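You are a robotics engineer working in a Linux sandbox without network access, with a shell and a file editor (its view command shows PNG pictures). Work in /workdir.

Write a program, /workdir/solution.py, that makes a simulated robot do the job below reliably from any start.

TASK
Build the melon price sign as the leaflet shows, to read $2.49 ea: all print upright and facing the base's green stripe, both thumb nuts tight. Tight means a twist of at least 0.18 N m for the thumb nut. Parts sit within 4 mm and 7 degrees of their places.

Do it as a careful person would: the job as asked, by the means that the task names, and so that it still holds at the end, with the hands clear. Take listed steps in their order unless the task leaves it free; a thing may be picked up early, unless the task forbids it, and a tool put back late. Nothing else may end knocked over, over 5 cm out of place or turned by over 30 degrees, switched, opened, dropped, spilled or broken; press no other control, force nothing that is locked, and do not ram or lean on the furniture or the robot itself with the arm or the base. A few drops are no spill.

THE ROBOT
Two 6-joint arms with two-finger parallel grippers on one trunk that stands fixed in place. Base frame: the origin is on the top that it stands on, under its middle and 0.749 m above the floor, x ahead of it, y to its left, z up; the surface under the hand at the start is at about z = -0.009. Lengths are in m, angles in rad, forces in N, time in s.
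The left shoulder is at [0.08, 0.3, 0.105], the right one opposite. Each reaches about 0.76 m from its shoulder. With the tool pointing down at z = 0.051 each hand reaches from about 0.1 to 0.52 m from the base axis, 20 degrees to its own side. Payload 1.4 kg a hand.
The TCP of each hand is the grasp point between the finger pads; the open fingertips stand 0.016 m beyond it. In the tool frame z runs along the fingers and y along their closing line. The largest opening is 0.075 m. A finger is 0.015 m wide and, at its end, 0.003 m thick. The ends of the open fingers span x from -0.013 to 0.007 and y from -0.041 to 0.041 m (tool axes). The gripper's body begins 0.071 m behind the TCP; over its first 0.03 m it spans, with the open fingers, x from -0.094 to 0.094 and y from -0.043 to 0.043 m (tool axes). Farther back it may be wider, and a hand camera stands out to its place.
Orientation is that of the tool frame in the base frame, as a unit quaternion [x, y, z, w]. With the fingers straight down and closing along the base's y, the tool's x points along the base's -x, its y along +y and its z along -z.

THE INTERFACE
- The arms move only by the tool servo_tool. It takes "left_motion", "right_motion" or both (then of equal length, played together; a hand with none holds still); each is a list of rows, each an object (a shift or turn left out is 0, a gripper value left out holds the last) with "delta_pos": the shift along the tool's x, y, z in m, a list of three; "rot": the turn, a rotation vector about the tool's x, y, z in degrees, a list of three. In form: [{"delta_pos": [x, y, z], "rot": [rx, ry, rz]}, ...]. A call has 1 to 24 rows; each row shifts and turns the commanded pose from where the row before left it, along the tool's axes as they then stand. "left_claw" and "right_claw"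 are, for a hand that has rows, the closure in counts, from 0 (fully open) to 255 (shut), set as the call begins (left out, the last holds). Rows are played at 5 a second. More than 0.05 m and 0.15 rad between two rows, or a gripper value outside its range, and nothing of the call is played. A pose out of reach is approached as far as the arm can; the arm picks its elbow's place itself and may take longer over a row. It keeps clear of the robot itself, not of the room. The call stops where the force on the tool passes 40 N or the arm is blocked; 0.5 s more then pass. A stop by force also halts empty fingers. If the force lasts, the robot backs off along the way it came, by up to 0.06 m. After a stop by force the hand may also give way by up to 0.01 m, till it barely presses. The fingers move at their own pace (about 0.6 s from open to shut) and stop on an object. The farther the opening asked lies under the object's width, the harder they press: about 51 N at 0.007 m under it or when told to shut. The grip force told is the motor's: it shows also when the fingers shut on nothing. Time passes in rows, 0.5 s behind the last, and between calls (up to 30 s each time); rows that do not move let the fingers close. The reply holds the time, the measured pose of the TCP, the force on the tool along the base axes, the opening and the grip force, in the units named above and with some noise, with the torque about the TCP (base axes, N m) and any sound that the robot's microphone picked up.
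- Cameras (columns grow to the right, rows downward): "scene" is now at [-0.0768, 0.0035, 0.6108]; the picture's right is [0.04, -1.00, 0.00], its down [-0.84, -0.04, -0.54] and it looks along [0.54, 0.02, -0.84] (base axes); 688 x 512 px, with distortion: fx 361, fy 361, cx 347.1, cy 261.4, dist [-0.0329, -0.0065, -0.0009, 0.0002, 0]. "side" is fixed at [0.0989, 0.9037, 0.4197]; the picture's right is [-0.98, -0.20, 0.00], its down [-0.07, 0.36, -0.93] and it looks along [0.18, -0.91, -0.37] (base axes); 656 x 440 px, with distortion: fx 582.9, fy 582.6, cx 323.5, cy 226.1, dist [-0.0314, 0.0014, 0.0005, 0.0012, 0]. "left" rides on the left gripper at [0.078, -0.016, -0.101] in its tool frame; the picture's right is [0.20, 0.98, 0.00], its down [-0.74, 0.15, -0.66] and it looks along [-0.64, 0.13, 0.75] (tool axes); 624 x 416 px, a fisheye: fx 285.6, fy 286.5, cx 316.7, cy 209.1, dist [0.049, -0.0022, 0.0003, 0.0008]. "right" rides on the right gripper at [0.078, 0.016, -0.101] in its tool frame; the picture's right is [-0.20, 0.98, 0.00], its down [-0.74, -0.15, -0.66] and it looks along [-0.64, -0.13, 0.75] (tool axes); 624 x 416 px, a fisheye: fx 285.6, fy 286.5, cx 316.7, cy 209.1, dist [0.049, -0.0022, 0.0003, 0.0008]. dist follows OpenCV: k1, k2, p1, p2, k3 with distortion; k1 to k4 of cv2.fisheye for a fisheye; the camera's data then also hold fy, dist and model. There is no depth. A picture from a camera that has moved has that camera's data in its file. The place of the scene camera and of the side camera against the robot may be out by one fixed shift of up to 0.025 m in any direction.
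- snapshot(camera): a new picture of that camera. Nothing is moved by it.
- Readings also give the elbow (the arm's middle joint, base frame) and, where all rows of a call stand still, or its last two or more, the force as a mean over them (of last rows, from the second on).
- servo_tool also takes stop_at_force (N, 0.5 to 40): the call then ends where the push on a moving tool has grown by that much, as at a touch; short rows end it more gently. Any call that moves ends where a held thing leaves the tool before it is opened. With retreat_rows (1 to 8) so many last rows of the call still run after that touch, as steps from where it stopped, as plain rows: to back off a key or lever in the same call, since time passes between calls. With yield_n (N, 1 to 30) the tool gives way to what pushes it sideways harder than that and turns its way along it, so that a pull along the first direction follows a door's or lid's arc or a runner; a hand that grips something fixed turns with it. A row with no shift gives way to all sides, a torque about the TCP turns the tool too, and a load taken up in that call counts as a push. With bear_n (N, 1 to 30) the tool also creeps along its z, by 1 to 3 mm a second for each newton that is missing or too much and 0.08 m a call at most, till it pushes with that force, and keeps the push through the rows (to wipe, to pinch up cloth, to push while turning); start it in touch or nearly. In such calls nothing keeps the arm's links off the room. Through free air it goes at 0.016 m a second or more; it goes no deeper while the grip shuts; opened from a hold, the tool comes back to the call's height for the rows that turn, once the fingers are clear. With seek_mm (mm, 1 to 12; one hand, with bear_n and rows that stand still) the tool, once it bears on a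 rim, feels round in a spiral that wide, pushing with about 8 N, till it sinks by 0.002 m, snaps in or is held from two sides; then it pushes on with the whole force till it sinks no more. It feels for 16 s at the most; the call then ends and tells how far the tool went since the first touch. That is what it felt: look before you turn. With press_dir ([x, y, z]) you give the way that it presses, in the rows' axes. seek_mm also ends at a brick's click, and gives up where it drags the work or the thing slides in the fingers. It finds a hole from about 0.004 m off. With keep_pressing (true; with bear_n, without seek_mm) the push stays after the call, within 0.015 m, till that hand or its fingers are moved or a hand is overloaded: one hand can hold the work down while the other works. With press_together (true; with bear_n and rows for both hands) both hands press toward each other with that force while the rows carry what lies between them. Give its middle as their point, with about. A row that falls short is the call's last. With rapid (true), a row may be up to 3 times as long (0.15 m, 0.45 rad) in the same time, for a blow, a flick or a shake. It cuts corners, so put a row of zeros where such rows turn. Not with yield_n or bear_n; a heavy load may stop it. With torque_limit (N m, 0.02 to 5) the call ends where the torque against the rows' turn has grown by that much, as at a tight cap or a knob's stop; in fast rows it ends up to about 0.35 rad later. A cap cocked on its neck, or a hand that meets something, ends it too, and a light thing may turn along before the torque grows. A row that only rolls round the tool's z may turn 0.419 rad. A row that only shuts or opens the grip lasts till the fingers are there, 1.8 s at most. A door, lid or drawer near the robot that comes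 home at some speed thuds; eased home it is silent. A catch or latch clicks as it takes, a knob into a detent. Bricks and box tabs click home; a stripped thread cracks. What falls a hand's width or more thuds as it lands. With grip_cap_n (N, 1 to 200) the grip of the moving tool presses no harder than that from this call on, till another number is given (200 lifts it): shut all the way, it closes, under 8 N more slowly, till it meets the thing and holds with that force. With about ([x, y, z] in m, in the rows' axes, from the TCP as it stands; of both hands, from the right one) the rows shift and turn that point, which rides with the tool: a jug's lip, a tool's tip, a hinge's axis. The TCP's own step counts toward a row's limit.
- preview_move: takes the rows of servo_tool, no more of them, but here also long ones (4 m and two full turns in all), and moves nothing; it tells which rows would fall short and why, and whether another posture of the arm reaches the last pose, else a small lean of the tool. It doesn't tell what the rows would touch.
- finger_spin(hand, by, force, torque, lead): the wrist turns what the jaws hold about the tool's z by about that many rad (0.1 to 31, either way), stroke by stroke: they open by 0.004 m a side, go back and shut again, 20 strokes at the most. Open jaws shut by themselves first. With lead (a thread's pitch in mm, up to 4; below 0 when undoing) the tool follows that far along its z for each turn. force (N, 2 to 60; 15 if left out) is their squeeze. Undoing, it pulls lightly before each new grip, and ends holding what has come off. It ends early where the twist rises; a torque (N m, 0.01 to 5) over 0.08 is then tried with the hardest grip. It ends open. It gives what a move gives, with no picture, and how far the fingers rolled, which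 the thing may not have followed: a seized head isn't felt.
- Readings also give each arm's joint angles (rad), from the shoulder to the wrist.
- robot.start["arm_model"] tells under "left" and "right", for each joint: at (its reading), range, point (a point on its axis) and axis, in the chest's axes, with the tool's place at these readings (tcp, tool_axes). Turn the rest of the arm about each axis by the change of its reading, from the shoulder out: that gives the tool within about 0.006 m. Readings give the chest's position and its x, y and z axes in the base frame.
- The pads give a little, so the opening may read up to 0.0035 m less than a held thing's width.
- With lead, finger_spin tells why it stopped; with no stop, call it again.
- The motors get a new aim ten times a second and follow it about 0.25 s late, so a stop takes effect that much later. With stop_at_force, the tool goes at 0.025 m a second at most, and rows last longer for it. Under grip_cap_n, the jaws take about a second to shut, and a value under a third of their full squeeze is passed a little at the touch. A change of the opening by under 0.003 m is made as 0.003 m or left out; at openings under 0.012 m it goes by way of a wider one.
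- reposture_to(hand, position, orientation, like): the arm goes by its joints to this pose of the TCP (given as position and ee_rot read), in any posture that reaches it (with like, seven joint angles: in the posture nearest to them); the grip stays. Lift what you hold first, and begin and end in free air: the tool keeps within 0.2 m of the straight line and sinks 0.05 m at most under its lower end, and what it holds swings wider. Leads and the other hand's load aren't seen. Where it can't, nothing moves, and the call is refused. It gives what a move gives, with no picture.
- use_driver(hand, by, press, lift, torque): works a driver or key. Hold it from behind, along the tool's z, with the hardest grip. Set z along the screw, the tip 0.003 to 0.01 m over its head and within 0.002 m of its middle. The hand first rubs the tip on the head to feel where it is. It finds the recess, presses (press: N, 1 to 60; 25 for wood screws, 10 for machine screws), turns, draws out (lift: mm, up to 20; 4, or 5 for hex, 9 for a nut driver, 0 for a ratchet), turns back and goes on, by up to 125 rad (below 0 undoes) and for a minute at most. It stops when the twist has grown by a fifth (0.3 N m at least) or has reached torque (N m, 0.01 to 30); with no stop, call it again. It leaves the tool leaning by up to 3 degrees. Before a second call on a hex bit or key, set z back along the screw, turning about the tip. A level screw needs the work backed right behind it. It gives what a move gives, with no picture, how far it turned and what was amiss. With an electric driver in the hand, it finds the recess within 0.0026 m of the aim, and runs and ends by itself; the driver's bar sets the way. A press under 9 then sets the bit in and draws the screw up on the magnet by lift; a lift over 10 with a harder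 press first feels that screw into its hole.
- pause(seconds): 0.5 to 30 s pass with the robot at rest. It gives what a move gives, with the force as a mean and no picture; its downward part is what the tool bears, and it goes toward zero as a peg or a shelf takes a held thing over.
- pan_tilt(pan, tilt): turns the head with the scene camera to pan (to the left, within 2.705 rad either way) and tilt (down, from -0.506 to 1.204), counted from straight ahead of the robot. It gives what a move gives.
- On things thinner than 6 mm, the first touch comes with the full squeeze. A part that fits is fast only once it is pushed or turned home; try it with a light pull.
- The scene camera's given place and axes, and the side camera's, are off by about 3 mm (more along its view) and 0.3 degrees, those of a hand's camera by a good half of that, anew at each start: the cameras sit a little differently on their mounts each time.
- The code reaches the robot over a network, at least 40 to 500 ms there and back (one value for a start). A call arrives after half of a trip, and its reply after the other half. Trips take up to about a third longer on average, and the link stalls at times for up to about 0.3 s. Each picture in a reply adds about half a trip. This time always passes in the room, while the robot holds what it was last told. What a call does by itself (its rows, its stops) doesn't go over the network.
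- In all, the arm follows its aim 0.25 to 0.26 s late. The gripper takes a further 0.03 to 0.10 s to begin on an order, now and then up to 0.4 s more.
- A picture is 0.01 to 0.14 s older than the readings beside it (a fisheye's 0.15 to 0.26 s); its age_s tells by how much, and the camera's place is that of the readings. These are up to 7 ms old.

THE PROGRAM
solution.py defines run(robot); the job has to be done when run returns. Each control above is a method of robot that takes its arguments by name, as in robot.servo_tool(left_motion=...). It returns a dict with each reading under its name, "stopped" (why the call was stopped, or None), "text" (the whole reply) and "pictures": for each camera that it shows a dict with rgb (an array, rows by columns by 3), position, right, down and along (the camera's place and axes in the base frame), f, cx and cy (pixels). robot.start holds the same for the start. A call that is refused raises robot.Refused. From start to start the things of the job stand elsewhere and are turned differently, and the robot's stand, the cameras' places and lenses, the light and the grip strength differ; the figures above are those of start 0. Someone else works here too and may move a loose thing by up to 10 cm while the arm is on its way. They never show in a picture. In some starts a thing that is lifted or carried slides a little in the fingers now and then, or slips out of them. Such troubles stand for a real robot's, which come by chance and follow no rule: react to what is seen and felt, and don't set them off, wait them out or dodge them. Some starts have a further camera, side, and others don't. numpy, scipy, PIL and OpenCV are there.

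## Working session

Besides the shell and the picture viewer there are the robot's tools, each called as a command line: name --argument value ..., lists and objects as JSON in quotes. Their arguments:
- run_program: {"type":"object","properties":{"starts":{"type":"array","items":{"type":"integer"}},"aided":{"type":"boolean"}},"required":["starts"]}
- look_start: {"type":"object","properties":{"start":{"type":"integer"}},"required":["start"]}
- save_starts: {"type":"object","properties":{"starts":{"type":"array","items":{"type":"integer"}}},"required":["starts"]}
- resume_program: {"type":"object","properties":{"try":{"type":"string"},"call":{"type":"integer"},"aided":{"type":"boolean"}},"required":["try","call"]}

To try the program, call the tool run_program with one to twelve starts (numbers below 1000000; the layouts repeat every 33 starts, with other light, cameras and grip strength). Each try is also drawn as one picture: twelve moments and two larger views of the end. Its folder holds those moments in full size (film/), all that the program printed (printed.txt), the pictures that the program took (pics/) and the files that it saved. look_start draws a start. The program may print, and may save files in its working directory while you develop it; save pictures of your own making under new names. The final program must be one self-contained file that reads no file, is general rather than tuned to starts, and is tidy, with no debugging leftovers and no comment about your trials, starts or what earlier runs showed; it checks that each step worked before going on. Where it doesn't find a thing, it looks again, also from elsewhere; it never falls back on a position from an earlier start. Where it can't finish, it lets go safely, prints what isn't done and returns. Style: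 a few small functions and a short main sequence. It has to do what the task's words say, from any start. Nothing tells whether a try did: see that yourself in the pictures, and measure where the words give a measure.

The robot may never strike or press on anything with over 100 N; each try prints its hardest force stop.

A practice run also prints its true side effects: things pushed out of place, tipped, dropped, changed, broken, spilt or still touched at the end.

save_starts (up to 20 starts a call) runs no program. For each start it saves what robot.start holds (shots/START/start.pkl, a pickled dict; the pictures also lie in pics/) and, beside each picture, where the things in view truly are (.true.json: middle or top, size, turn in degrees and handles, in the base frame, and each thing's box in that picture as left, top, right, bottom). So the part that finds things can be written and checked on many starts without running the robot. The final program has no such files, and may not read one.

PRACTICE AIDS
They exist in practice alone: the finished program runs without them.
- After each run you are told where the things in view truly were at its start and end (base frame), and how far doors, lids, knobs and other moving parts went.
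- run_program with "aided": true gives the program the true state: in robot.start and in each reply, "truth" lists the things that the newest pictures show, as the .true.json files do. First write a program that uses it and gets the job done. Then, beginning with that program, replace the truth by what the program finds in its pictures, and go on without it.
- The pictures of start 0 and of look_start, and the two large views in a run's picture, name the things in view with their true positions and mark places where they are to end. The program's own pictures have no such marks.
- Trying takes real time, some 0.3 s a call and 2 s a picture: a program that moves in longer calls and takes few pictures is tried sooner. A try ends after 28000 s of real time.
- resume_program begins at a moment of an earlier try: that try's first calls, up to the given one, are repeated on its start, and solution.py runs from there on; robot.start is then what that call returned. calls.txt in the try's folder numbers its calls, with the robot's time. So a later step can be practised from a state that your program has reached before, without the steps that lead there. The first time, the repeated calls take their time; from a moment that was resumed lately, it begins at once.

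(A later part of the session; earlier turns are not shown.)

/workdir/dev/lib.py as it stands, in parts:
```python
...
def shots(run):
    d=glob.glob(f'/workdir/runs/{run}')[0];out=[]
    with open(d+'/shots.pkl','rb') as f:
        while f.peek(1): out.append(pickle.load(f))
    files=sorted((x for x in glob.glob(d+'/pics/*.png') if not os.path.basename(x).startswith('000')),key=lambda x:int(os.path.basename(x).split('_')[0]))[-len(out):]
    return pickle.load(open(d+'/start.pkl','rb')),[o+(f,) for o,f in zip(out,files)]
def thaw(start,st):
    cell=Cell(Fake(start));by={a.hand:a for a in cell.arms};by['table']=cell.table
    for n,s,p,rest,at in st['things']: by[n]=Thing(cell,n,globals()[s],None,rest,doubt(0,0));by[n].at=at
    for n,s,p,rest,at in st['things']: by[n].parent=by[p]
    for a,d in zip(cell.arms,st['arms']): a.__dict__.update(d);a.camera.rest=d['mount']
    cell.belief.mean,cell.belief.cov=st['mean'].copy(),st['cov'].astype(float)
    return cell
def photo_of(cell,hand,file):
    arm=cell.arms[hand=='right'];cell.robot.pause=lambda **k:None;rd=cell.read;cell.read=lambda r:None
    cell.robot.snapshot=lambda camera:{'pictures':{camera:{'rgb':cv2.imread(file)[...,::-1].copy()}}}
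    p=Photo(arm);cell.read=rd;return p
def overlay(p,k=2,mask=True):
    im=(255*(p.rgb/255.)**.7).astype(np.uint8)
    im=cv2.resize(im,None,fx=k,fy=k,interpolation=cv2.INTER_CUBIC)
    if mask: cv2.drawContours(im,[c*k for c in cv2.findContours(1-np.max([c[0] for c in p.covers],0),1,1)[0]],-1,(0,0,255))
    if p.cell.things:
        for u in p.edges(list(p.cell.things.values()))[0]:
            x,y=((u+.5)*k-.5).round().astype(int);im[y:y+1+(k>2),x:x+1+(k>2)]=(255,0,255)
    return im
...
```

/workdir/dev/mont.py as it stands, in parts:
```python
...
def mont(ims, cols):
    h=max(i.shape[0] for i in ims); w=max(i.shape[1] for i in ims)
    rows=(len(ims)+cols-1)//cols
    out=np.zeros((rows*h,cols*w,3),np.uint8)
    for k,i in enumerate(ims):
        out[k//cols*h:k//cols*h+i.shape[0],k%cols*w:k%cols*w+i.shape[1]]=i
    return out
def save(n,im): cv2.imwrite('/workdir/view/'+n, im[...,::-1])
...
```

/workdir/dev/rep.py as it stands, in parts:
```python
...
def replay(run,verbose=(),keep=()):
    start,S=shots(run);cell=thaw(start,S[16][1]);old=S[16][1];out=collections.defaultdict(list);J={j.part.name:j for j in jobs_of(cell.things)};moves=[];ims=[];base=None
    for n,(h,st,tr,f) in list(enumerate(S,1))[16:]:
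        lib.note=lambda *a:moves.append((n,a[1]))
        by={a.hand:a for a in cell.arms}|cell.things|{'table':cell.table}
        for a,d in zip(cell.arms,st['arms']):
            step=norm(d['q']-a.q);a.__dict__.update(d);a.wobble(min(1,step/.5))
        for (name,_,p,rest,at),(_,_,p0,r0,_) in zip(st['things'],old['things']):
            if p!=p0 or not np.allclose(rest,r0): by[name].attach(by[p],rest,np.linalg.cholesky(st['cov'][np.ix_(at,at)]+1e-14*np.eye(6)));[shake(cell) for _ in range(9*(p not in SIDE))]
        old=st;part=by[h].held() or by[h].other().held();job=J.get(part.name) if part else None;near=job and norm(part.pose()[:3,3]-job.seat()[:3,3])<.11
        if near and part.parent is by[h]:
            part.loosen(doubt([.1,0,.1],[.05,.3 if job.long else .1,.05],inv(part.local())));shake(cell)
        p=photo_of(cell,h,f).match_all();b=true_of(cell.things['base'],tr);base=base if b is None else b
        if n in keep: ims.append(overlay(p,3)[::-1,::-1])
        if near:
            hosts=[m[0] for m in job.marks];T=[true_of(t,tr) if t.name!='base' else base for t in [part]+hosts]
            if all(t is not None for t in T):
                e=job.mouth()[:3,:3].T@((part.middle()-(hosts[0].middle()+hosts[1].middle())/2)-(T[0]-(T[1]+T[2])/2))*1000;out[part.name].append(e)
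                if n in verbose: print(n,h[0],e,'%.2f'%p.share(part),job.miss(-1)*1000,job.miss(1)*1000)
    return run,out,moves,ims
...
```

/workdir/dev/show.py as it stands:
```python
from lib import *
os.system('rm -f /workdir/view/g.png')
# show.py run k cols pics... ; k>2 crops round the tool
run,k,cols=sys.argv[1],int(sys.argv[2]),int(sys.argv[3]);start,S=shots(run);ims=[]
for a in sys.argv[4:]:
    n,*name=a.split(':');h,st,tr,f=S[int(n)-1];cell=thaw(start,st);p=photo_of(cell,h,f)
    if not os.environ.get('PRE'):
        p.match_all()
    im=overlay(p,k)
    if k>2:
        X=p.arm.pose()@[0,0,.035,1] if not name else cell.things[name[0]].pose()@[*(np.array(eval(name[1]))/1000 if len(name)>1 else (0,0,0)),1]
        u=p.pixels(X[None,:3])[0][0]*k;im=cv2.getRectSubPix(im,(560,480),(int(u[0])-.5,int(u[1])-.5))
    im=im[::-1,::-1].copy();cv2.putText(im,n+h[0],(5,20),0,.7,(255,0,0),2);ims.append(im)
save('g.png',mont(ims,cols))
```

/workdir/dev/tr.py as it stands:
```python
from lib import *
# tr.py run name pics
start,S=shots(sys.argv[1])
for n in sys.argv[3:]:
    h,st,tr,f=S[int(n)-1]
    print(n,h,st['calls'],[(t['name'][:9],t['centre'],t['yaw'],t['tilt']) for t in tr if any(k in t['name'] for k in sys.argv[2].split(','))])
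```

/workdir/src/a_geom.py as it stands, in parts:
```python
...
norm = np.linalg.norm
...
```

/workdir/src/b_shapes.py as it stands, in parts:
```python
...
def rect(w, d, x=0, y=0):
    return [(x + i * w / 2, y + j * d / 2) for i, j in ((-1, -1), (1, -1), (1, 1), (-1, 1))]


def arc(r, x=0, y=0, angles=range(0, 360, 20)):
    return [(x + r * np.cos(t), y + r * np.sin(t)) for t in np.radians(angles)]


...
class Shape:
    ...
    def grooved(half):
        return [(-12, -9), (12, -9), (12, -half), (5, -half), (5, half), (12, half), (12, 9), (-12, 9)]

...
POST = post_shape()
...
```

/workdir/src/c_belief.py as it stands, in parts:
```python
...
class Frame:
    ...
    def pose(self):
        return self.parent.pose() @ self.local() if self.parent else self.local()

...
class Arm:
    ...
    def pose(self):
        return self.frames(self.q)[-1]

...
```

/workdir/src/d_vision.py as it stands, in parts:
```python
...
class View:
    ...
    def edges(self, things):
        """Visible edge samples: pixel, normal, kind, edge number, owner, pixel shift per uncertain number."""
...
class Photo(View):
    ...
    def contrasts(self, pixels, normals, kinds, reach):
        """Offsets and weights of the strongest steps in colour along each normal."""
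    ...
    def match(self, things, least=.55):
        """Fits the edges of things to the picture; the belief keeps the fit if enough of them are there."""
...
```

```bash
cd /workdir; ./ed <<'E'
@@ b sub
(rect(24, 18), 5),
==
(rect(24, 18), 4),
@@ b sub
(grooved(2.65), 140)
==
(grooved(2.65), 139)
@@ b sub
(6.3, 140)
==
(6.3, 139)
@@ b sub
[(arc(13), 4.6), (arc(13), 14), (arc(12.2), 15)]
==
[(arc(12.4), 1), (arc(12.4), 15)]
E
./lg 016_start10 "PLAN name" 100 " pic " | tail -n +3 | head -42; cd dev;  python tr.py 016_start10 name,grooved 119 120 121 122 130 133 140 146 148; python show.py 016_start10 2 2 119 120 122 134 >/dev/null; python -c "
import cv2
cv2.imwrite('../view/g.png',cv2.resize(cv2.imread('../view/g.png'),None,fx=.7,fy=.7,interpolation=3))"
```

```text
 463 PLAN name panel call 408 [('right', [0.046, 0.024], -22)] 0.05
 470 moved name panel [ 93. 175. 76.6 172. ] [ 0.4 -1.2 1.4 -32.6 -12.9 4.1]
 470 .. [-0.7 -4.3 30.8] [ 0.8 -6.6 32.5] [0.2, -0.3, 0.2]
 482 moved name panel [195. 338. 136.3 344. ] [ 2.1 1.2 -4. 43.2 -9. 2.4]
 482 .. [ 3.7 -0.1 5.2] [ 3.7 1.5 19. ] [2.3, 3.0, 1.1]
 482 STEP (-1,)
 485 moved name panel [ 91. 176. 87.6 172. ] [ -0.3 -1.2 3.1 -39.3 9.6 -2.3]
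 486 .. [ 0.4 -0.8 3.7] [ 0.2 -2.9 16.6] [2.8, 0.4, 1.5]
 486 down 1.00
 490 .. [2.1 0.9 1.8] [ 1.9 0.2 13.6] [-1.2, -1.8, -1.0]
 490 down -1.00
 494 .. [ 2.3 0.8 -0.7] [ 2.2 0. 11.4] [-0.1, 0.2, 0.4]
 494 down -3.00
 498 .. [ 2.4 1.1 -2.6] [2.4 1.7 9.3] [0.1, 0.9, 0.4]
 498 down -5.00
 501 moved name panel [ 62. 167. 58.2 168. ] [ -2. 1.8 1.7 24.9 62.8 -13.8]
 502 .. [ 2.6 2.1 -1.8] [2.6 2.8 9.7] [0.3, 0.5, 1.5]
 502 down -7.00
 505 moved name panel [ 95. 176. 82.8 173. ] [ -2.1 2.3 1.9 36.6 64.4 -18.8]
 506 .. [ 1.5 3.3 -3.2] [1.6 1.1 4.5] [2.1, 1.9, 1.2]
 506 STEP (1,)
 510 moved name panel [101. 181. 96. 183.] [ -1.5 1.9 1.3 30.9 54.4 -17. ]
 512 .. [-1.6 3.5 -6.8] [-0.6 2.6 6.9] [0.5, 1.7, 0.1]
 518 .. [-2.2 3.2 -7.7] [-1.3 2. 5.3] [-0.3, 0.2, 1.5]
 523 .. [-3.1 2.8 -8. ] [-2.4 0.6 3.4] [-0.8, 2.0, 3.6]
 523 down 1.00
 527 .. [-3.4 2.7 -7.8] [-3.5 0.5 2. ] [-0.1, 2.9, 4.2]
 527 down -1.00
 530 moved name panel [ 97. 184. 96.6 188. ] [-0.9 0.9 0.9 18.5 40.7 -4.1]
 531 .. [-2.8 3.7 -7.2] [-3.7 1.8 -0.5] [1.7, 2.8, 4.1]
 531 down -3.00
 534 moved name panel [140. 186. 85.9 191. ] [-0.7 0.4 2.2 7.3 29.2 5.6]
 536 .. [-2.2 4. -6.9] [-3.4 2.2 -4.2] [0.2, 3.3, 5.1]
 537 push -17.55 [ -0.8 2.1 -14.9]
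 538 moved name panel [159. 189. 78.7 189. ] [ -0.5 -0.7 1.8 -14.9 19.9 8. ]
 540 .. [-0.6 4.4 -7.3] [ -3.2 0.7 -17. ] [-0.8, 1.0, 3.2]
 542 push -29.55 [ -0.1 1.6 -27.4]
 545 moved name panel [171. 233. 67.6 197. ] [ -2.1 0.7 10. -10.6 147.7 -14.3]
 545 .. [-0.4 7.4 -2.1] [ -6.1 -1.3 -34.2] [0.3, 3.3, 4.0]
 547 moved post holder [10. 37. 7.8 40. ] [ 0.2 1.2 -0. 0. -0. 8.1]
 548 .. [ 0.2 7.3 -1.1] [ -5.9 -2.1 -34.4] [0.3, 3.8, 3.8]
 548 Traceback (most recent call last):
119 right 408 [('grooved p', [0.207, -0.197, 0.081], 67.0, 0), ('grooved p', [0.298, 0.016, 0.081], -113.0, 0), ('name pane', [0.296, -0.392, 0.078], -73.0, 0)]
120 right 411 [('grooved p', [0.207, -0.197, 0.081], 67.0, 0), ('grooved p', [0.298, 0.016, 0.081], -113.0, 0), ('name pane', [0.259, -0.091, 0.191], 66.0, 2)]
121 right 418 [('grooved p', [0.207, -0.197, 0.081], 67.0, 0), ('grooved p', [0.298, 0.016, 0.081], -113.0, 0), ('name pane', [0.254, -0.089, 0.175], 67.0, 4)]
122 left 420 [('grooved p', [0.207, -0.197, 0.081], 67.0, 0), ('grooved p', [0.298, 0.016, 0.081], -113.0, 0), ('name pane', [0.254, -0.089, 0.175], 67.0, 4)]
130 left 440 [('grooved p', [0.207, -0.197, 0.081], 67.0, 0), ('grooved p', [0.298, 0.016, 0.081], -113.0, 0), ('name pane', [0.251, -0.089, 0.167], 67.0, 3)]
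133 right 448 [('grooved p', [0.207, -0.197, 0.081], 67.0, 0), ('grooved p', [0.298, 0.016, 0.081], -113.0, 0), ('name pane', [0.253, -0.091, 0.162], 66.0, 4)]
140 left 470 [('grooved p', [0.208, -0.2, 0.081], 67.0, 3), ('grooved p', [0.298, 0.016, 0.081], -113.0, 0), ('name pane', [0.253, -0.097, 0.157], 67.0, 6)]
146 left 485 [('grooved p', [0.208, -0.201, 0.081], 67.0, 3), ('grooved p', [0.299, 0.016, 0.081], -113.0, 0), ('name pane', [0.253, -0.097, 0.152], 66.0, 6)]
148 left 490 [('grooved p', [0.208, -0.2, 0.081], 66.0, 2), ('grooved p', [0.299, 0.017, 0.081], -113.0, 1), ('name pane', [0.254, -0.095, 0.146], 66.0, 7)]
```

View /workdir/view/g.png

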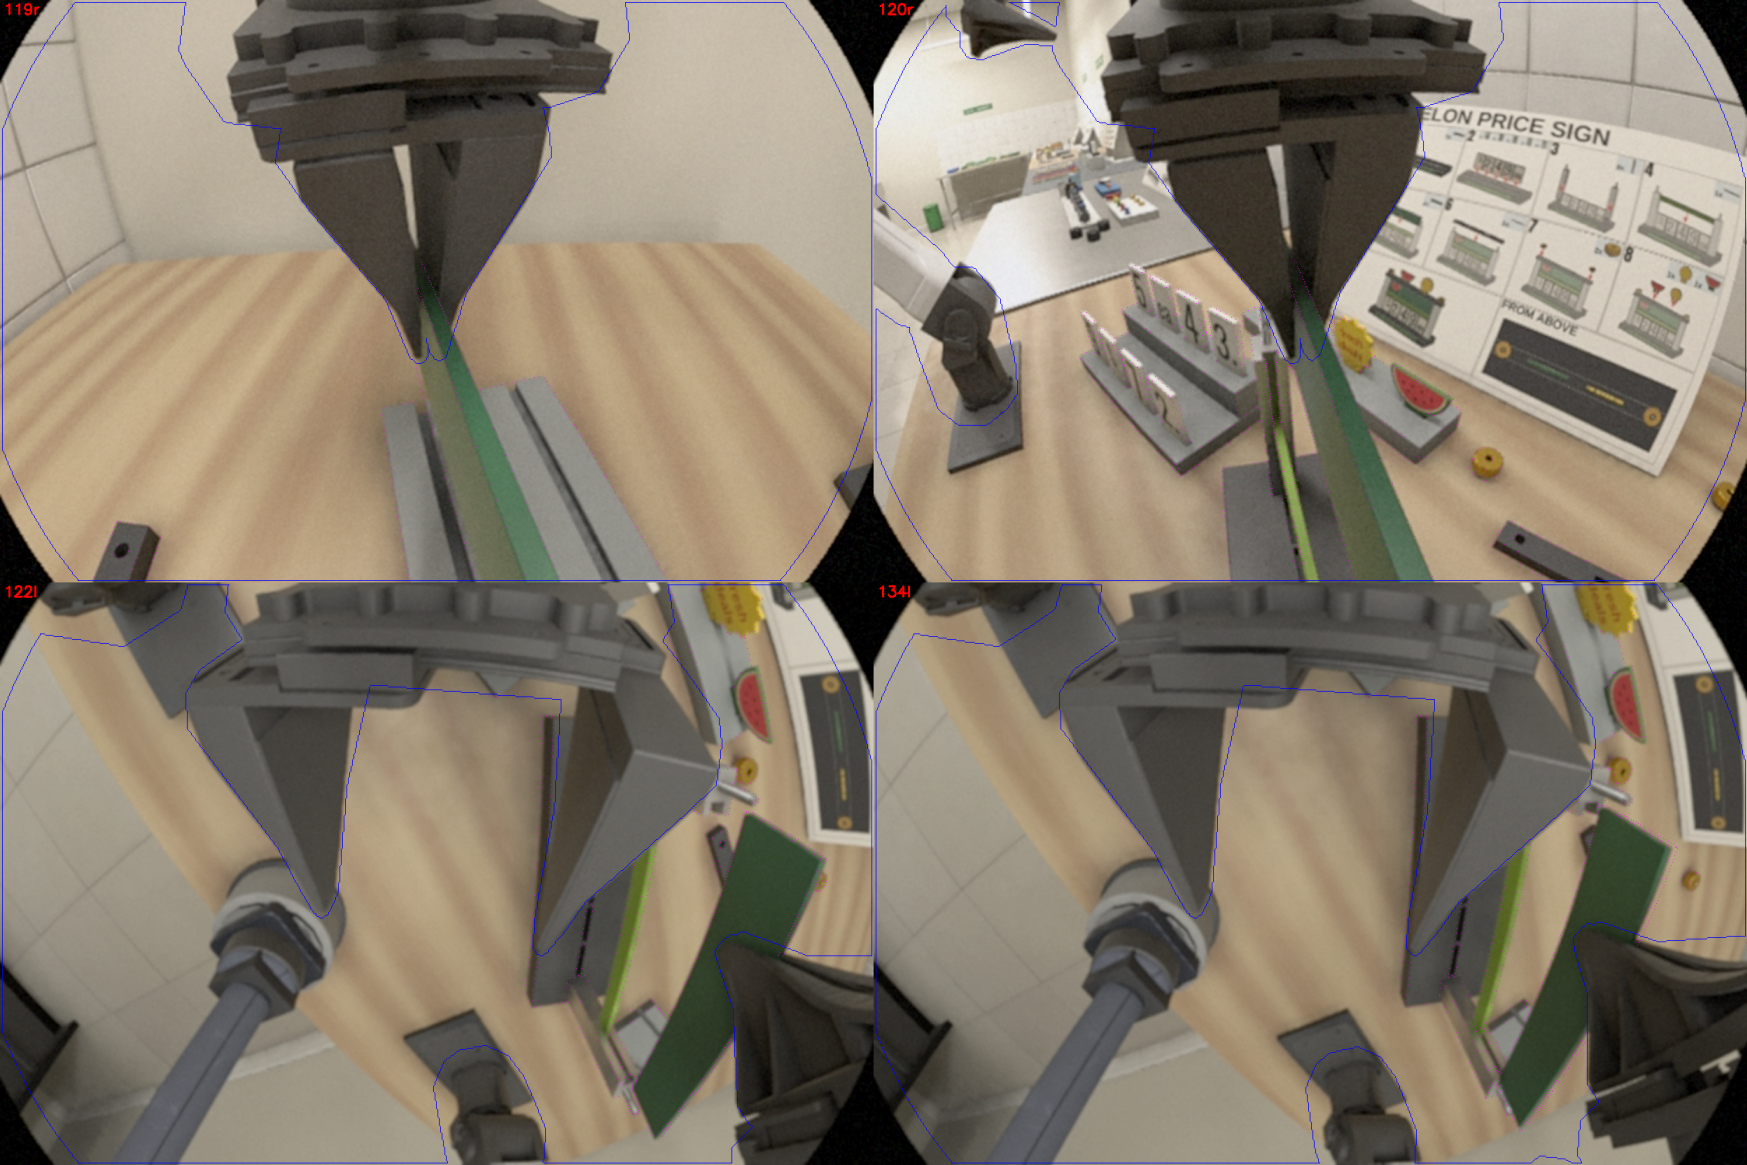

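```bash
cd /workdir/dev; grep -E "pic (119|120|121|122|131|132) " ../runs/016_start10/log.txt; sed -i 's/im\[y:y+1+(k>2),x:x+1+(k>2)\]/im[y:y+2,x:x+2]/' lib.py; PRE=1 python show.py 016_start10 3 3 "119:name panel:(85,0,30)" "120:name panel:(85,0,30)" "122:name panel:(110,0,10)"; cp ../view/g.png /tmp/a.png;  python show.py 016_start10 3 3 "119:name panel:(85,0,30)" "120:name panel:(85,0,30)" "122:name panel:(-110,0,10)"; python -c "
import cv2,numpy as np
cv2.imwrite('../view/g.png',np.vstack([cv2.imread('/tmp/a.png'),cv2.imread('../view/g.png')]))"
```

```text
 463   pic 119 r [-0.1  0.8 -0.4] mepanel:127/176
 470   pic 120 r [-0.1 -0.7 -0.5] base:57/62 mepanel:119/172
 480   pic 121 r [0.6 0.4 0.2] base:56/62 mepanel:121/171
 482   pic 122 l [-0.6 -0.5 -0.3] base:121/139 mepanel:252/344
 501   pic 131 r [-0.1  0.3  0.1] base:58/82 mepanel:133/168
 502   pic 132 l [ 0. -0.  0.] base:122/138 mepanel:253/337
```

View /workdir/view/g.png

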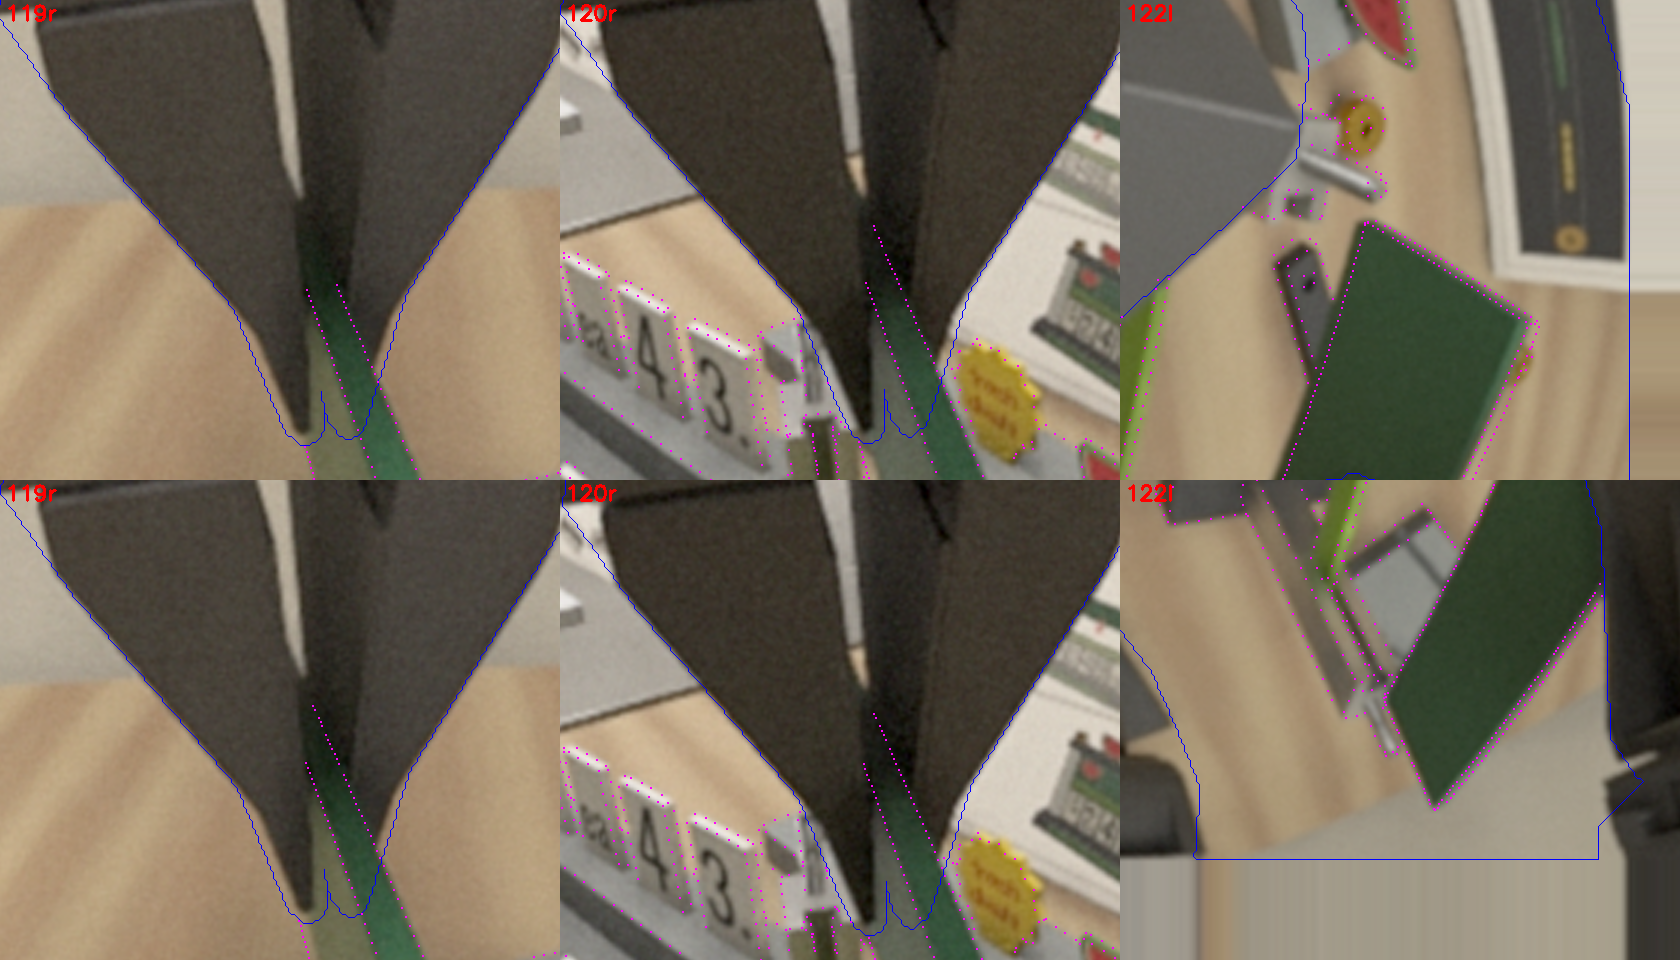

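```bash
cd /workdir; ./ed <<'E'
@@ d span
            length = norm(along, axis=1) + 1e-9
==
            nudged = 
==
            length = norm(along, axis=1) + 1e-9
            grain = np.hypot(1, .08 / norm(points - eye, axis=1))
            keep &= np.diff(np.floor(np.cumsum(np.minimum(length / grain / (2 if thing.parent in self.cell.arms else 3.5), 1) * keep)), prepend=0) > 0
            points, pixels, normals = points[keep], pixels[keep], (along[:, ::-1] * [-1, 1] * (grain / length)[:, None])[keep]
@@ d sub
np.full(len(H), owner), H])
==
np.full(len(H), owner), H / grain[keep, None] ** 2])
@@ d sub
                    yield cover, normals[bounds < 0], bounds[bounds < 0]
==
                    yield cover, normals[bounds < 0], bounds[bounds < 0] + .006 * (arm is self.arm and arm.opening < .008)
E
cd dev; time python rep.py "016_*"
```

```text
016_start1 post 1 0.4 0.8 0.7; post 2 0.3 0.6 0.7 [(41, 'older')]
016_start10 post 1 1.0 1.4 1.1; post 2 0.4 0.8 1.0;  strip 0.5 0.6 0.6;  panel 1.0 0.5 1.6 [(29, 'ost 1'), (75, 'older'), (145, 'panel'), (147, 'panel'), (149, 'panel'), (150, 'panel')]
016_start2 post 1 0.2 0.4 0.6; post 2 0.5 1.2 0.8;  strip 0.5 0.4 0.3;  panel 0.5 1.5 0.9 []
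016_start20 post 1 0.3 1.0 3.2; post 2 1.0 0.8 0.3;  strip 0.8 0.6 0.7 [(23, 'nut 2'), (23, 'older'), (46, 'ost 2')]
016_start8 post 1 0.5 1.0 2.3; post 2 0.8 0.5 0.5;  strip 0.4 0.4 0.5;  panel 0.6 0.4 0.3; ss bar 0.4 0.4 0.9; nut 1 0.7 0.6 0.5 [(30, 'ost 1'), (40, 'nut 2'), (90, 'strip'), (192, 'nut 1')]
rms [0.62 0.77 0.96] p95 [1.18 1.57 1.81]
real	1m35.910s
user	2m25.718s
sys	0m0.435s
```

```bash
cd /workdir/dev; cat > rv.py <<'E'
from rep import *
# rv.py run from to pics:thing:xyz
import rep
run=sys.argv[1];a,b=int(sys.argv[2]),int(sys.argv[3]);want={int(x.split(':')[0]):x.split(':')[1:] for x in sys.argv[4:]};sh=rep.shots
rep.shots=lambda r:(lambda s:(s[0],s[1][:b]))(sh(r));it=iter(sorted(want));ov=overlay
def o(p,k):
    n=next(it);k=4;im=ov(p,k);X=p.cell.things[want[n][0]].pose()@[*np.array(eval(want[n][1]))/1000,1];u=p.pixels(X[None,:3])[0][0]*k
    return cv2.getRectSubPix(im,(520,460),(int(u[0])-.5,int(u[1])-.5))
rep.overlay=o
ims=replay(run,range(a,b+1),want)[3]
if ims: save('g.png',mont([i.copy() for i in ims],3))
E
python rv.py 016_start20 19 30 "20:post 1:(0,0,30)" "22:post 1:(0,0,30)" "23:post 1:(0,0,30)"; cp ../view/g.png /tmp/a.png; python rv.py 016_start8 19 32 "20:post 1:(0,0,30)" "22:post 1:(0,0,30)" "23:post 1:(0,0,30)";python -c "
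import cv2,numpy as np
cv2.imwrite('../view/g.png',np.vstack([cv2.imread('/tmp/a.png'),cv2.imread('../view/g.png')]))"
```

```text
21 l [ 0.11 -0.99  3.27] 0.88 [-0.96 -3.92 66.8 ] [-0.96 -4.04 66.75]
22 l [ 0.06 -1.45  3.04] 0.87 [-2.26 -2.89  4.69] [-2.26 -2.84  4.42]
23 r [ 0.4  -1.25  2.66] 0.85 [-1.87 -2.84  4.31] [-1.88 -2.91  4.05]
24 l [-0.03 -0.52  3.63] 0.85 [-0.72 -1.34  4.18] [-0.72 -1.13  4.1 ]
25 r [ 0.31 -0.53  3.38] 0.87 [-0.32 -1.38  3.91] [-0.32 -1.23  3.85]
26 l [-0.25 -1.    3.04] 0.83 [-0.9  -1.76  0.58] [-0.9  -1.55  0.51]
27 r [-0.02 -0.99  2.84] 0.82 [-0.61 -1.74  0.37] [-0.61 -1.6   0.32]
28 l [ 0.36 -0.8   2.95] 0.79 [-0.07 -1.46 -1.54] [-0.07 -1.3  -1.55]
29 r [ 0.53 -0.76  2.93] 0.77 [ 0.11 -1.32 -1.57] [ 0.11 -1.21 -1.57]
30 l [ 0.25 -1.    3.54] 0.82 [  0.03  -1.25 -15.99] [  0.03  -1.09 -15.93]
21 l [-0.22 -0.53  2.83] 0.78 [-3.   -1.13 65.42] [-3.   -0.83 65.24]
22 l [-0.59 -1.04  2.53] 0.79 [-0.83 -0.49  4.2 ] [-0.83 -0.4   3.88]
23 r [-0.36 -1.38  2.53] 0.80 [-0.43 -0.51  4.17] [-0.43 -0.48  3.89]
24 l [-0.75 -0.43  2.62] 0.76 [ 0.15 -0.3   1.11] [ 0.15 -0.19  1.13]
25 r [-0.37 -0.54  2.44] 0.78 [ 0.64 -0.33  0.91] [ 0.64 -0.26  0.96]
26 l [ 0.25 -1.09  2.29] 0.75 [-0.89 -0.01 -2.2 ] [-0.9   0.16 -2.21]
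27 r [ 0.43 -1.26  2.37] 0.76 [-0.63 -0.12 -2.13] [-0.63  0.03 -2.12]
28 l [-0.73 -1.3   2.67] 0.73 [-0.82 -0.25 -4.83] [-0.82 -0.12 -4.83]
29 r [-0.42 -1.38  2.69] 0.86 [-0.42 -0.3  -4.83] [-0.42 -0.19 -4.8 ]
30 l [ 0.61 -0.76 -0.02] 0.85 [  1.26   0.55 -19.63] [  1.25   1.12 -19.41]
31 r [-0.73 -1.15  0.31] 0.84 [ -0.73   0.2  -19.2 ] [ -0.73   0.53 -19.17]
```

View /workdir/view/g.png

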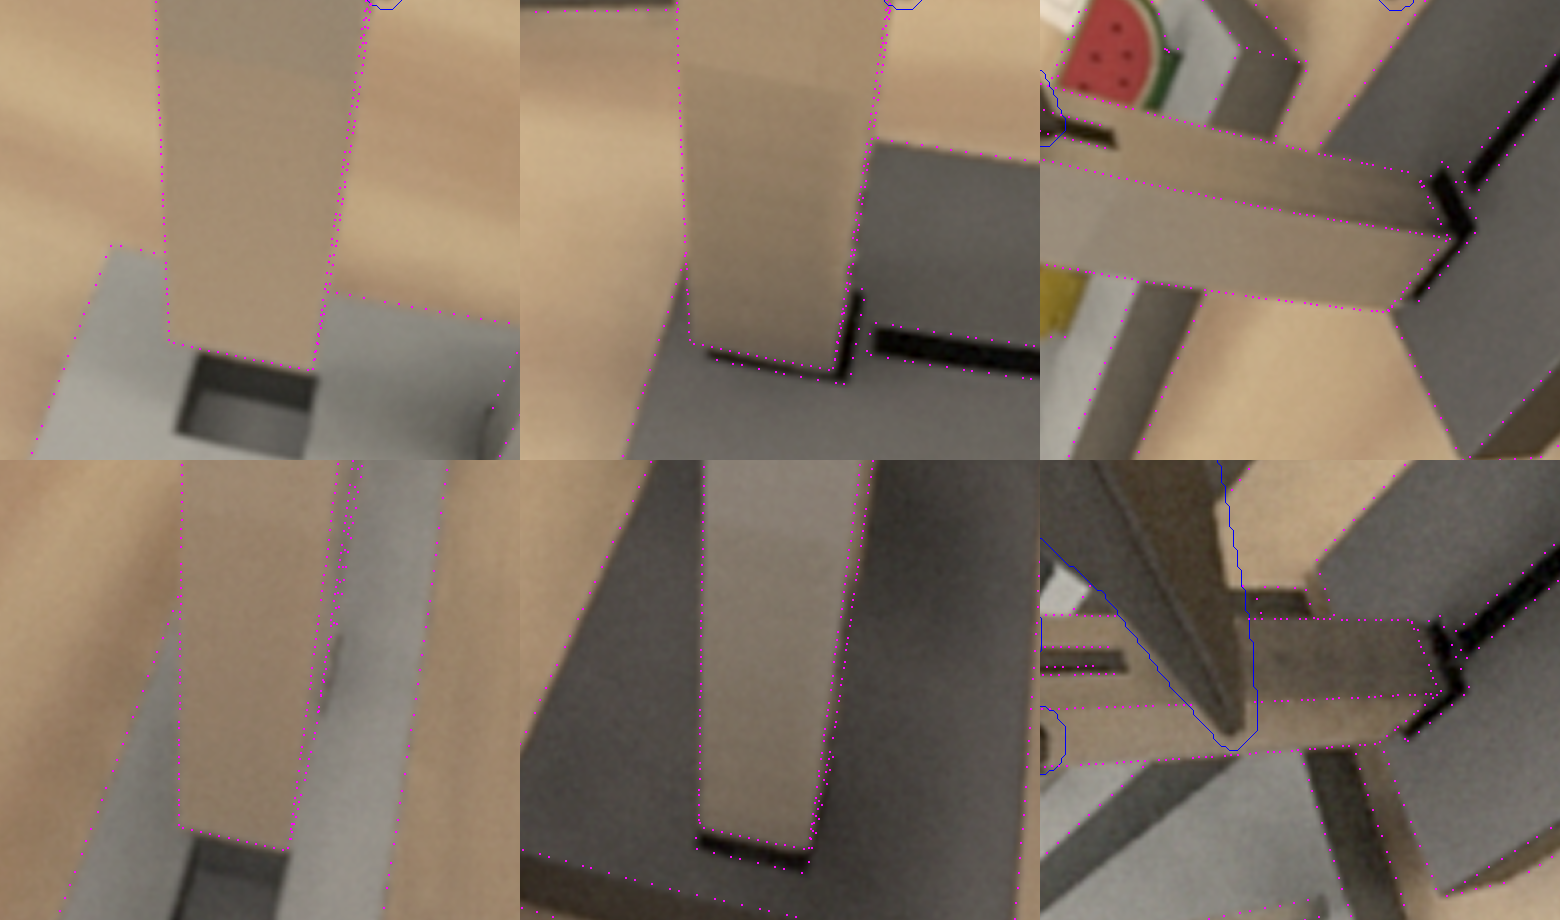

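```bash
cd /workdir/dev; cat > r3.py <<'E'
from lib import *
for run in ('016_start20','016_start8','016_start2'):
  start,S=shots(run)
  for n in (20,):
    h,st,tr,f=S[n-1];cell=thaw(start,st);t=cell.things['post 1'];b=cell.belief;p=photo_of(cell,h,f);a=p.arm
    sd=lambda at:np.sqrt(np.diag(b.cov))[at]*1000
    print(run,'prior',b.mean[t.at]*1000,sd(t.at),'cam',b.mean[a.camera.at]*1000,sd(a.camera.at),'lens',b.mean[a.lens]*[1000,1,1])
    p.match([t]);print('   post',b.mean[t.at]*1000,sd(t.at),'cam',b.mean[a.camera.at]*1000)
    pix,nor,kinds,num,own,H=p.edges([t]);off,w=p.contrasts(pix,nor,kinds,3)
    for k in np.unique(num):
        e=POST.edges[POST.edges[:,13]==k];print('    ',e[:,:3].mean(0)*1000,(num==k).sum(),np.median(off[num==k,0]).round(2),np.median(w[num==k,0]).round(2))
E
python r3.py
```

```text
016_start20 prior [-0. -0.  0.  0. -0.  0.] [ 1.36  2.39  1.   20.94 12.22 12.22] cam [0.56 1.62 3.14 4.19 1.11 0.75] [0.34 0.23 0.32 1.16 1.89 2.06] lens [ 2.04 -0.54  0.28]
   post [ 0.07 -0.46  0.13 -0.92 -1.26  8.71] [0.24 0.33 0.32 3.87 1.58 7.18] cam [0.6  1.61 3.17 4.15 0.9  1.05]
     [ 0. -9.  4.] 16 -0.03 1.0
     [12.  0.  4.] 10 -0.77 0.9
     [-12.    -9.    40.25] 33 -0.11 0.94
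     [12.   -9.   40.25] 33 0.97 0.92
     [12.    9.   40.25] 32 0.05 0.96
     [  0.     0.   154.25] 14 -0.21 1.0
     [-12.    -9.   107.75] 31 0.04 0.99
     [ 12.    -9.   107.75] 27 -0.3 0.99
     [ 12.    -2.65 107.75] 9 0.39 0.99
     [ 12.     2.65 107.75] 1 0.83 0.99
     [  0.  -9. 143.] 15 -0.71 0.94
     [  8.5  -4.6 143. ] 4 -0.1 1.0
     [  5.   0. 143.] 4 0.26 0.98
     [  8.5   4.6 143. ] 4 0.1 1.0
     [  5.     3.62 141.  ] 2 -0.51 0.99
     [ -0.   9. 143.] 10 -2.71 1.0
016_start8 prior [-0.  0. -0. -0.  0.  0.] [ 2.39  1.36  1.   12.22 20.94 12.22] cam [ 2.08  0.39  0.81  3.19  2.07 -1.03] [0.35 0.25 0.31 1.23 1.9  2.08] lens [ 0.3  -0.46 -0.39]
   post [ 0.32 -0.71  0.12 -8.26 -2.89 -9.09] [0.35 0.26 0.31 1.72 4.59 6.08] cam [ 2.01  0.38  0.81  3.19  2.36 -1.32]
     [ 0. -9.  4.] 13 -0.41 0.68
     [-12.  -0.   4.] 12 0.01 0.99
     [-12.    -9.    40.25] 36 0.38 0.82
     [12.   -9.   40.25] 34 -2.92 0.91
     [-12.     9.    40.25] 36 -0.1 0.73
     [ -3.    -3.   154.25] 14 -0.22 1.0
     [-12.    -9.   107.75] 30 0.02 1.0
     [-12.     9.   107.75] 29 -0.0 1.0
     [ 12.   -6.8 143. ] 1 -0.21 0.97
     [  8.5  -4.6 143. ] 2 -0.11 0.96
     [ 12.    -3.62 141.  ] 1 0.2 0.97
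     [  5.   0. 143.] 2 1.25 0.92
     [ 12.    6.8 143. ] 2 0.14 0.74
     [-12.  -0. 143.] 10 -0.11 0.99
016_start2 prior [ 0.  0.  0.  0. -0.  0.] [ 2.38  1.36  1.   12.22 20.94 12.22] cam [ 2.69 -0.79  1.42 -2.05 -6.04 -4.46] [0.36 0.25 0.31 1.28 1.94 2.08] lens [ 0.01 -1.49 -0.94]
   post [ 0.08 -0.15  0.26 -3.34  0.15 34.72] [0.32 0.27 0.27 1.76 5.   5.85] cam [ 2.86 -0.79  1.42 -1.96 -7.11 -3.31]
     [ 0. -9.  4.] 13 0.09 0.73
     [-10.75  -7.75   2.  ] 2 0.4 0.99
     [-12.  -0.   4.] 12 0.24 1.0
     [-10.75   7.75   2.  ] 2 1.02 0.71
     [-12.    -9.    40.25] 40 0.17 0.95
     [12.   -9.   40.25] 39 -0.65 0.97
     [-12.     9.    40.25] 40 0.37 0.92
     [ -3.     3.   154.25] 14 0.58 1.0
     [ -3.    -3.   154.25] 15 -0.58 1.0
     [-12.    -9.   107.75] 20 -0.15 0.99
     [-12.     9.   107.75] 39 0.03 1.0
     [ 12.   -6.8 143. ] 1 -0.78 1.0
     [  8.5  -4.6 143. ] 1 2.41 0.99
     [ 12.    -3.62 141.  ] 1 -1.7 0.98
     [  5.   0. 143.] 2 0.71 1.0
     [  8.5   4.6 143. ] 1 -1.29 1.0
     [ 12.    6.8 143. ] 2 -0.16 1.0
     [-12.  -0. 143.] 11 0.23 1.0
```

```bash
cd /workdir/dev; sed -i "s/if n in verbose: print(n,h\[0\],e,/if n in verbose: print(n,h[0],e,'hand',cell.belief.mean[part.at]*1000,'abs',(part.middle()-T[0])*1000,/; s/,job.miss(-1)\*1000,job.miss(1)\*1000)/,job.miss()*1000)/" rep.py; python rv.py 016_start20 19 24;  python rv.py 016_start8 19 24; ../lg 016_start20 "pic 19" 12
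```

```text
21 l [ 0.11 -0.99  3.27] hand [ 0.2  -0.45  0.14 -1.   -2.16 12.48] abs [-1.17 -1.53  2.  ] 0.88 [-0.96 -3.98 66.77]
22 l [ 0.06 -1.45  3.04] hand [ 0.1  -0.41  0.19 -1.02 -1.   14.58] abs [-1.61 -1.52  1.85] 0.87 [-2.26 -2.87  4.56]
23 r [ 0.4  -1.25  2.66] hand [ 0.17 -0.43  0.03 -3.72 -1.74 10.49] abs [-1.33 -1.63  1.66] 0.85 [-1.87 -2.87  4.18]
24 l [-0.03 -0.52  3.63] hand [ 0.13 -0.41  0.09 -3.88 -1.38 12.09] abs [-0.57 -1.58  2.6 ] 0.85 [-0.72 -1.24  4.14]
21 l [-0.22 -0.53  2.83] hand [ 0.45 -0.46  0.1  -5.78 -5.61 -3.76] abs [-1.38  1.48  3.15] 0.78 [-3.   -0.98 65.33]
22 l [-0.59 -1.04  2.53] hand [ 0.57 -0.25 -0.05 -4.05 -5.18  0.6 ] abs [-1.98  1.72  3.07] 0.79 [-0.83 -0.45  4.04]
23 r [-0.36 -1.38  2.53] hand [ 0.71 -0.21 -0.02 -3.5  -7.12 -1.  ] abs [-2.05  1.8   3.  ] 0.80 [-0.43 -0.5   4.03]
24 l [-0.75 -0.43  2.62] hand [ 0.71 -0.1  -0.11 -2.54 -6.91  2.  ] abs [-1.17  2.    3.11] 0.76 [ 0.15 -0.24  1.12]
 83 pic 19 l [-0.1 0.1 -0.1] 
 88 GRIP 23.80
 92 pic 20 l [-0.4 0.5 0.1] post1:233/255
 92 PLAN post 1 call 69 [('left', [0.0, 0.094], -15)] 0.09
 97 pic 21 l [-0.3 0.3 0.1] post1:226/258 base:247/247 mepanel:6/21
 97 .. [-0.9 -4.6 67. ] [-0.9 -4.7 67. ] [-2.4, 2.0, -1.2]
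 106 pic 22 l [0. 0.2 0.5] base:260/271 post1:210/256
 107 moved post 1 [ 62. 272. 60.2 260. ] [ 0.2 1. -2.8 5.4 -1.8 -13.7]
 107 pic 23 r [-1. 1.4 0.2] base:304/331 post1:234/260
 107 .. [-2. -2. 1.6] [-2. -2.3 1.3] [2.0, -2.1, -0.5]
 107 STEP (0,)
 111 pic 24 l [-0.1 0.1 0. ] base:246/271 post1:217/266
```

```bash
cd /workdir/dev; python show.py 016_start20 3 3 "20:post 1:(0,0,140)" "19:post 1:(0,0,130)" "18:post 1:(0,0,130)"; cp ../view/g.png /tmp/a.png;python show.py 016_start8 3 3 "20:post 1:(0,0,140)" "19:post 1:(0,0,130)" "18:post 1:(0,0,130)";python -c "
import cv2,numpy as np
cv2.imwrite('../view/g.png',np.vstack([cv2.imread('/tmp/a.png'),cv2.imread('../view/g.png')]))"
```

```text
(no output)
```

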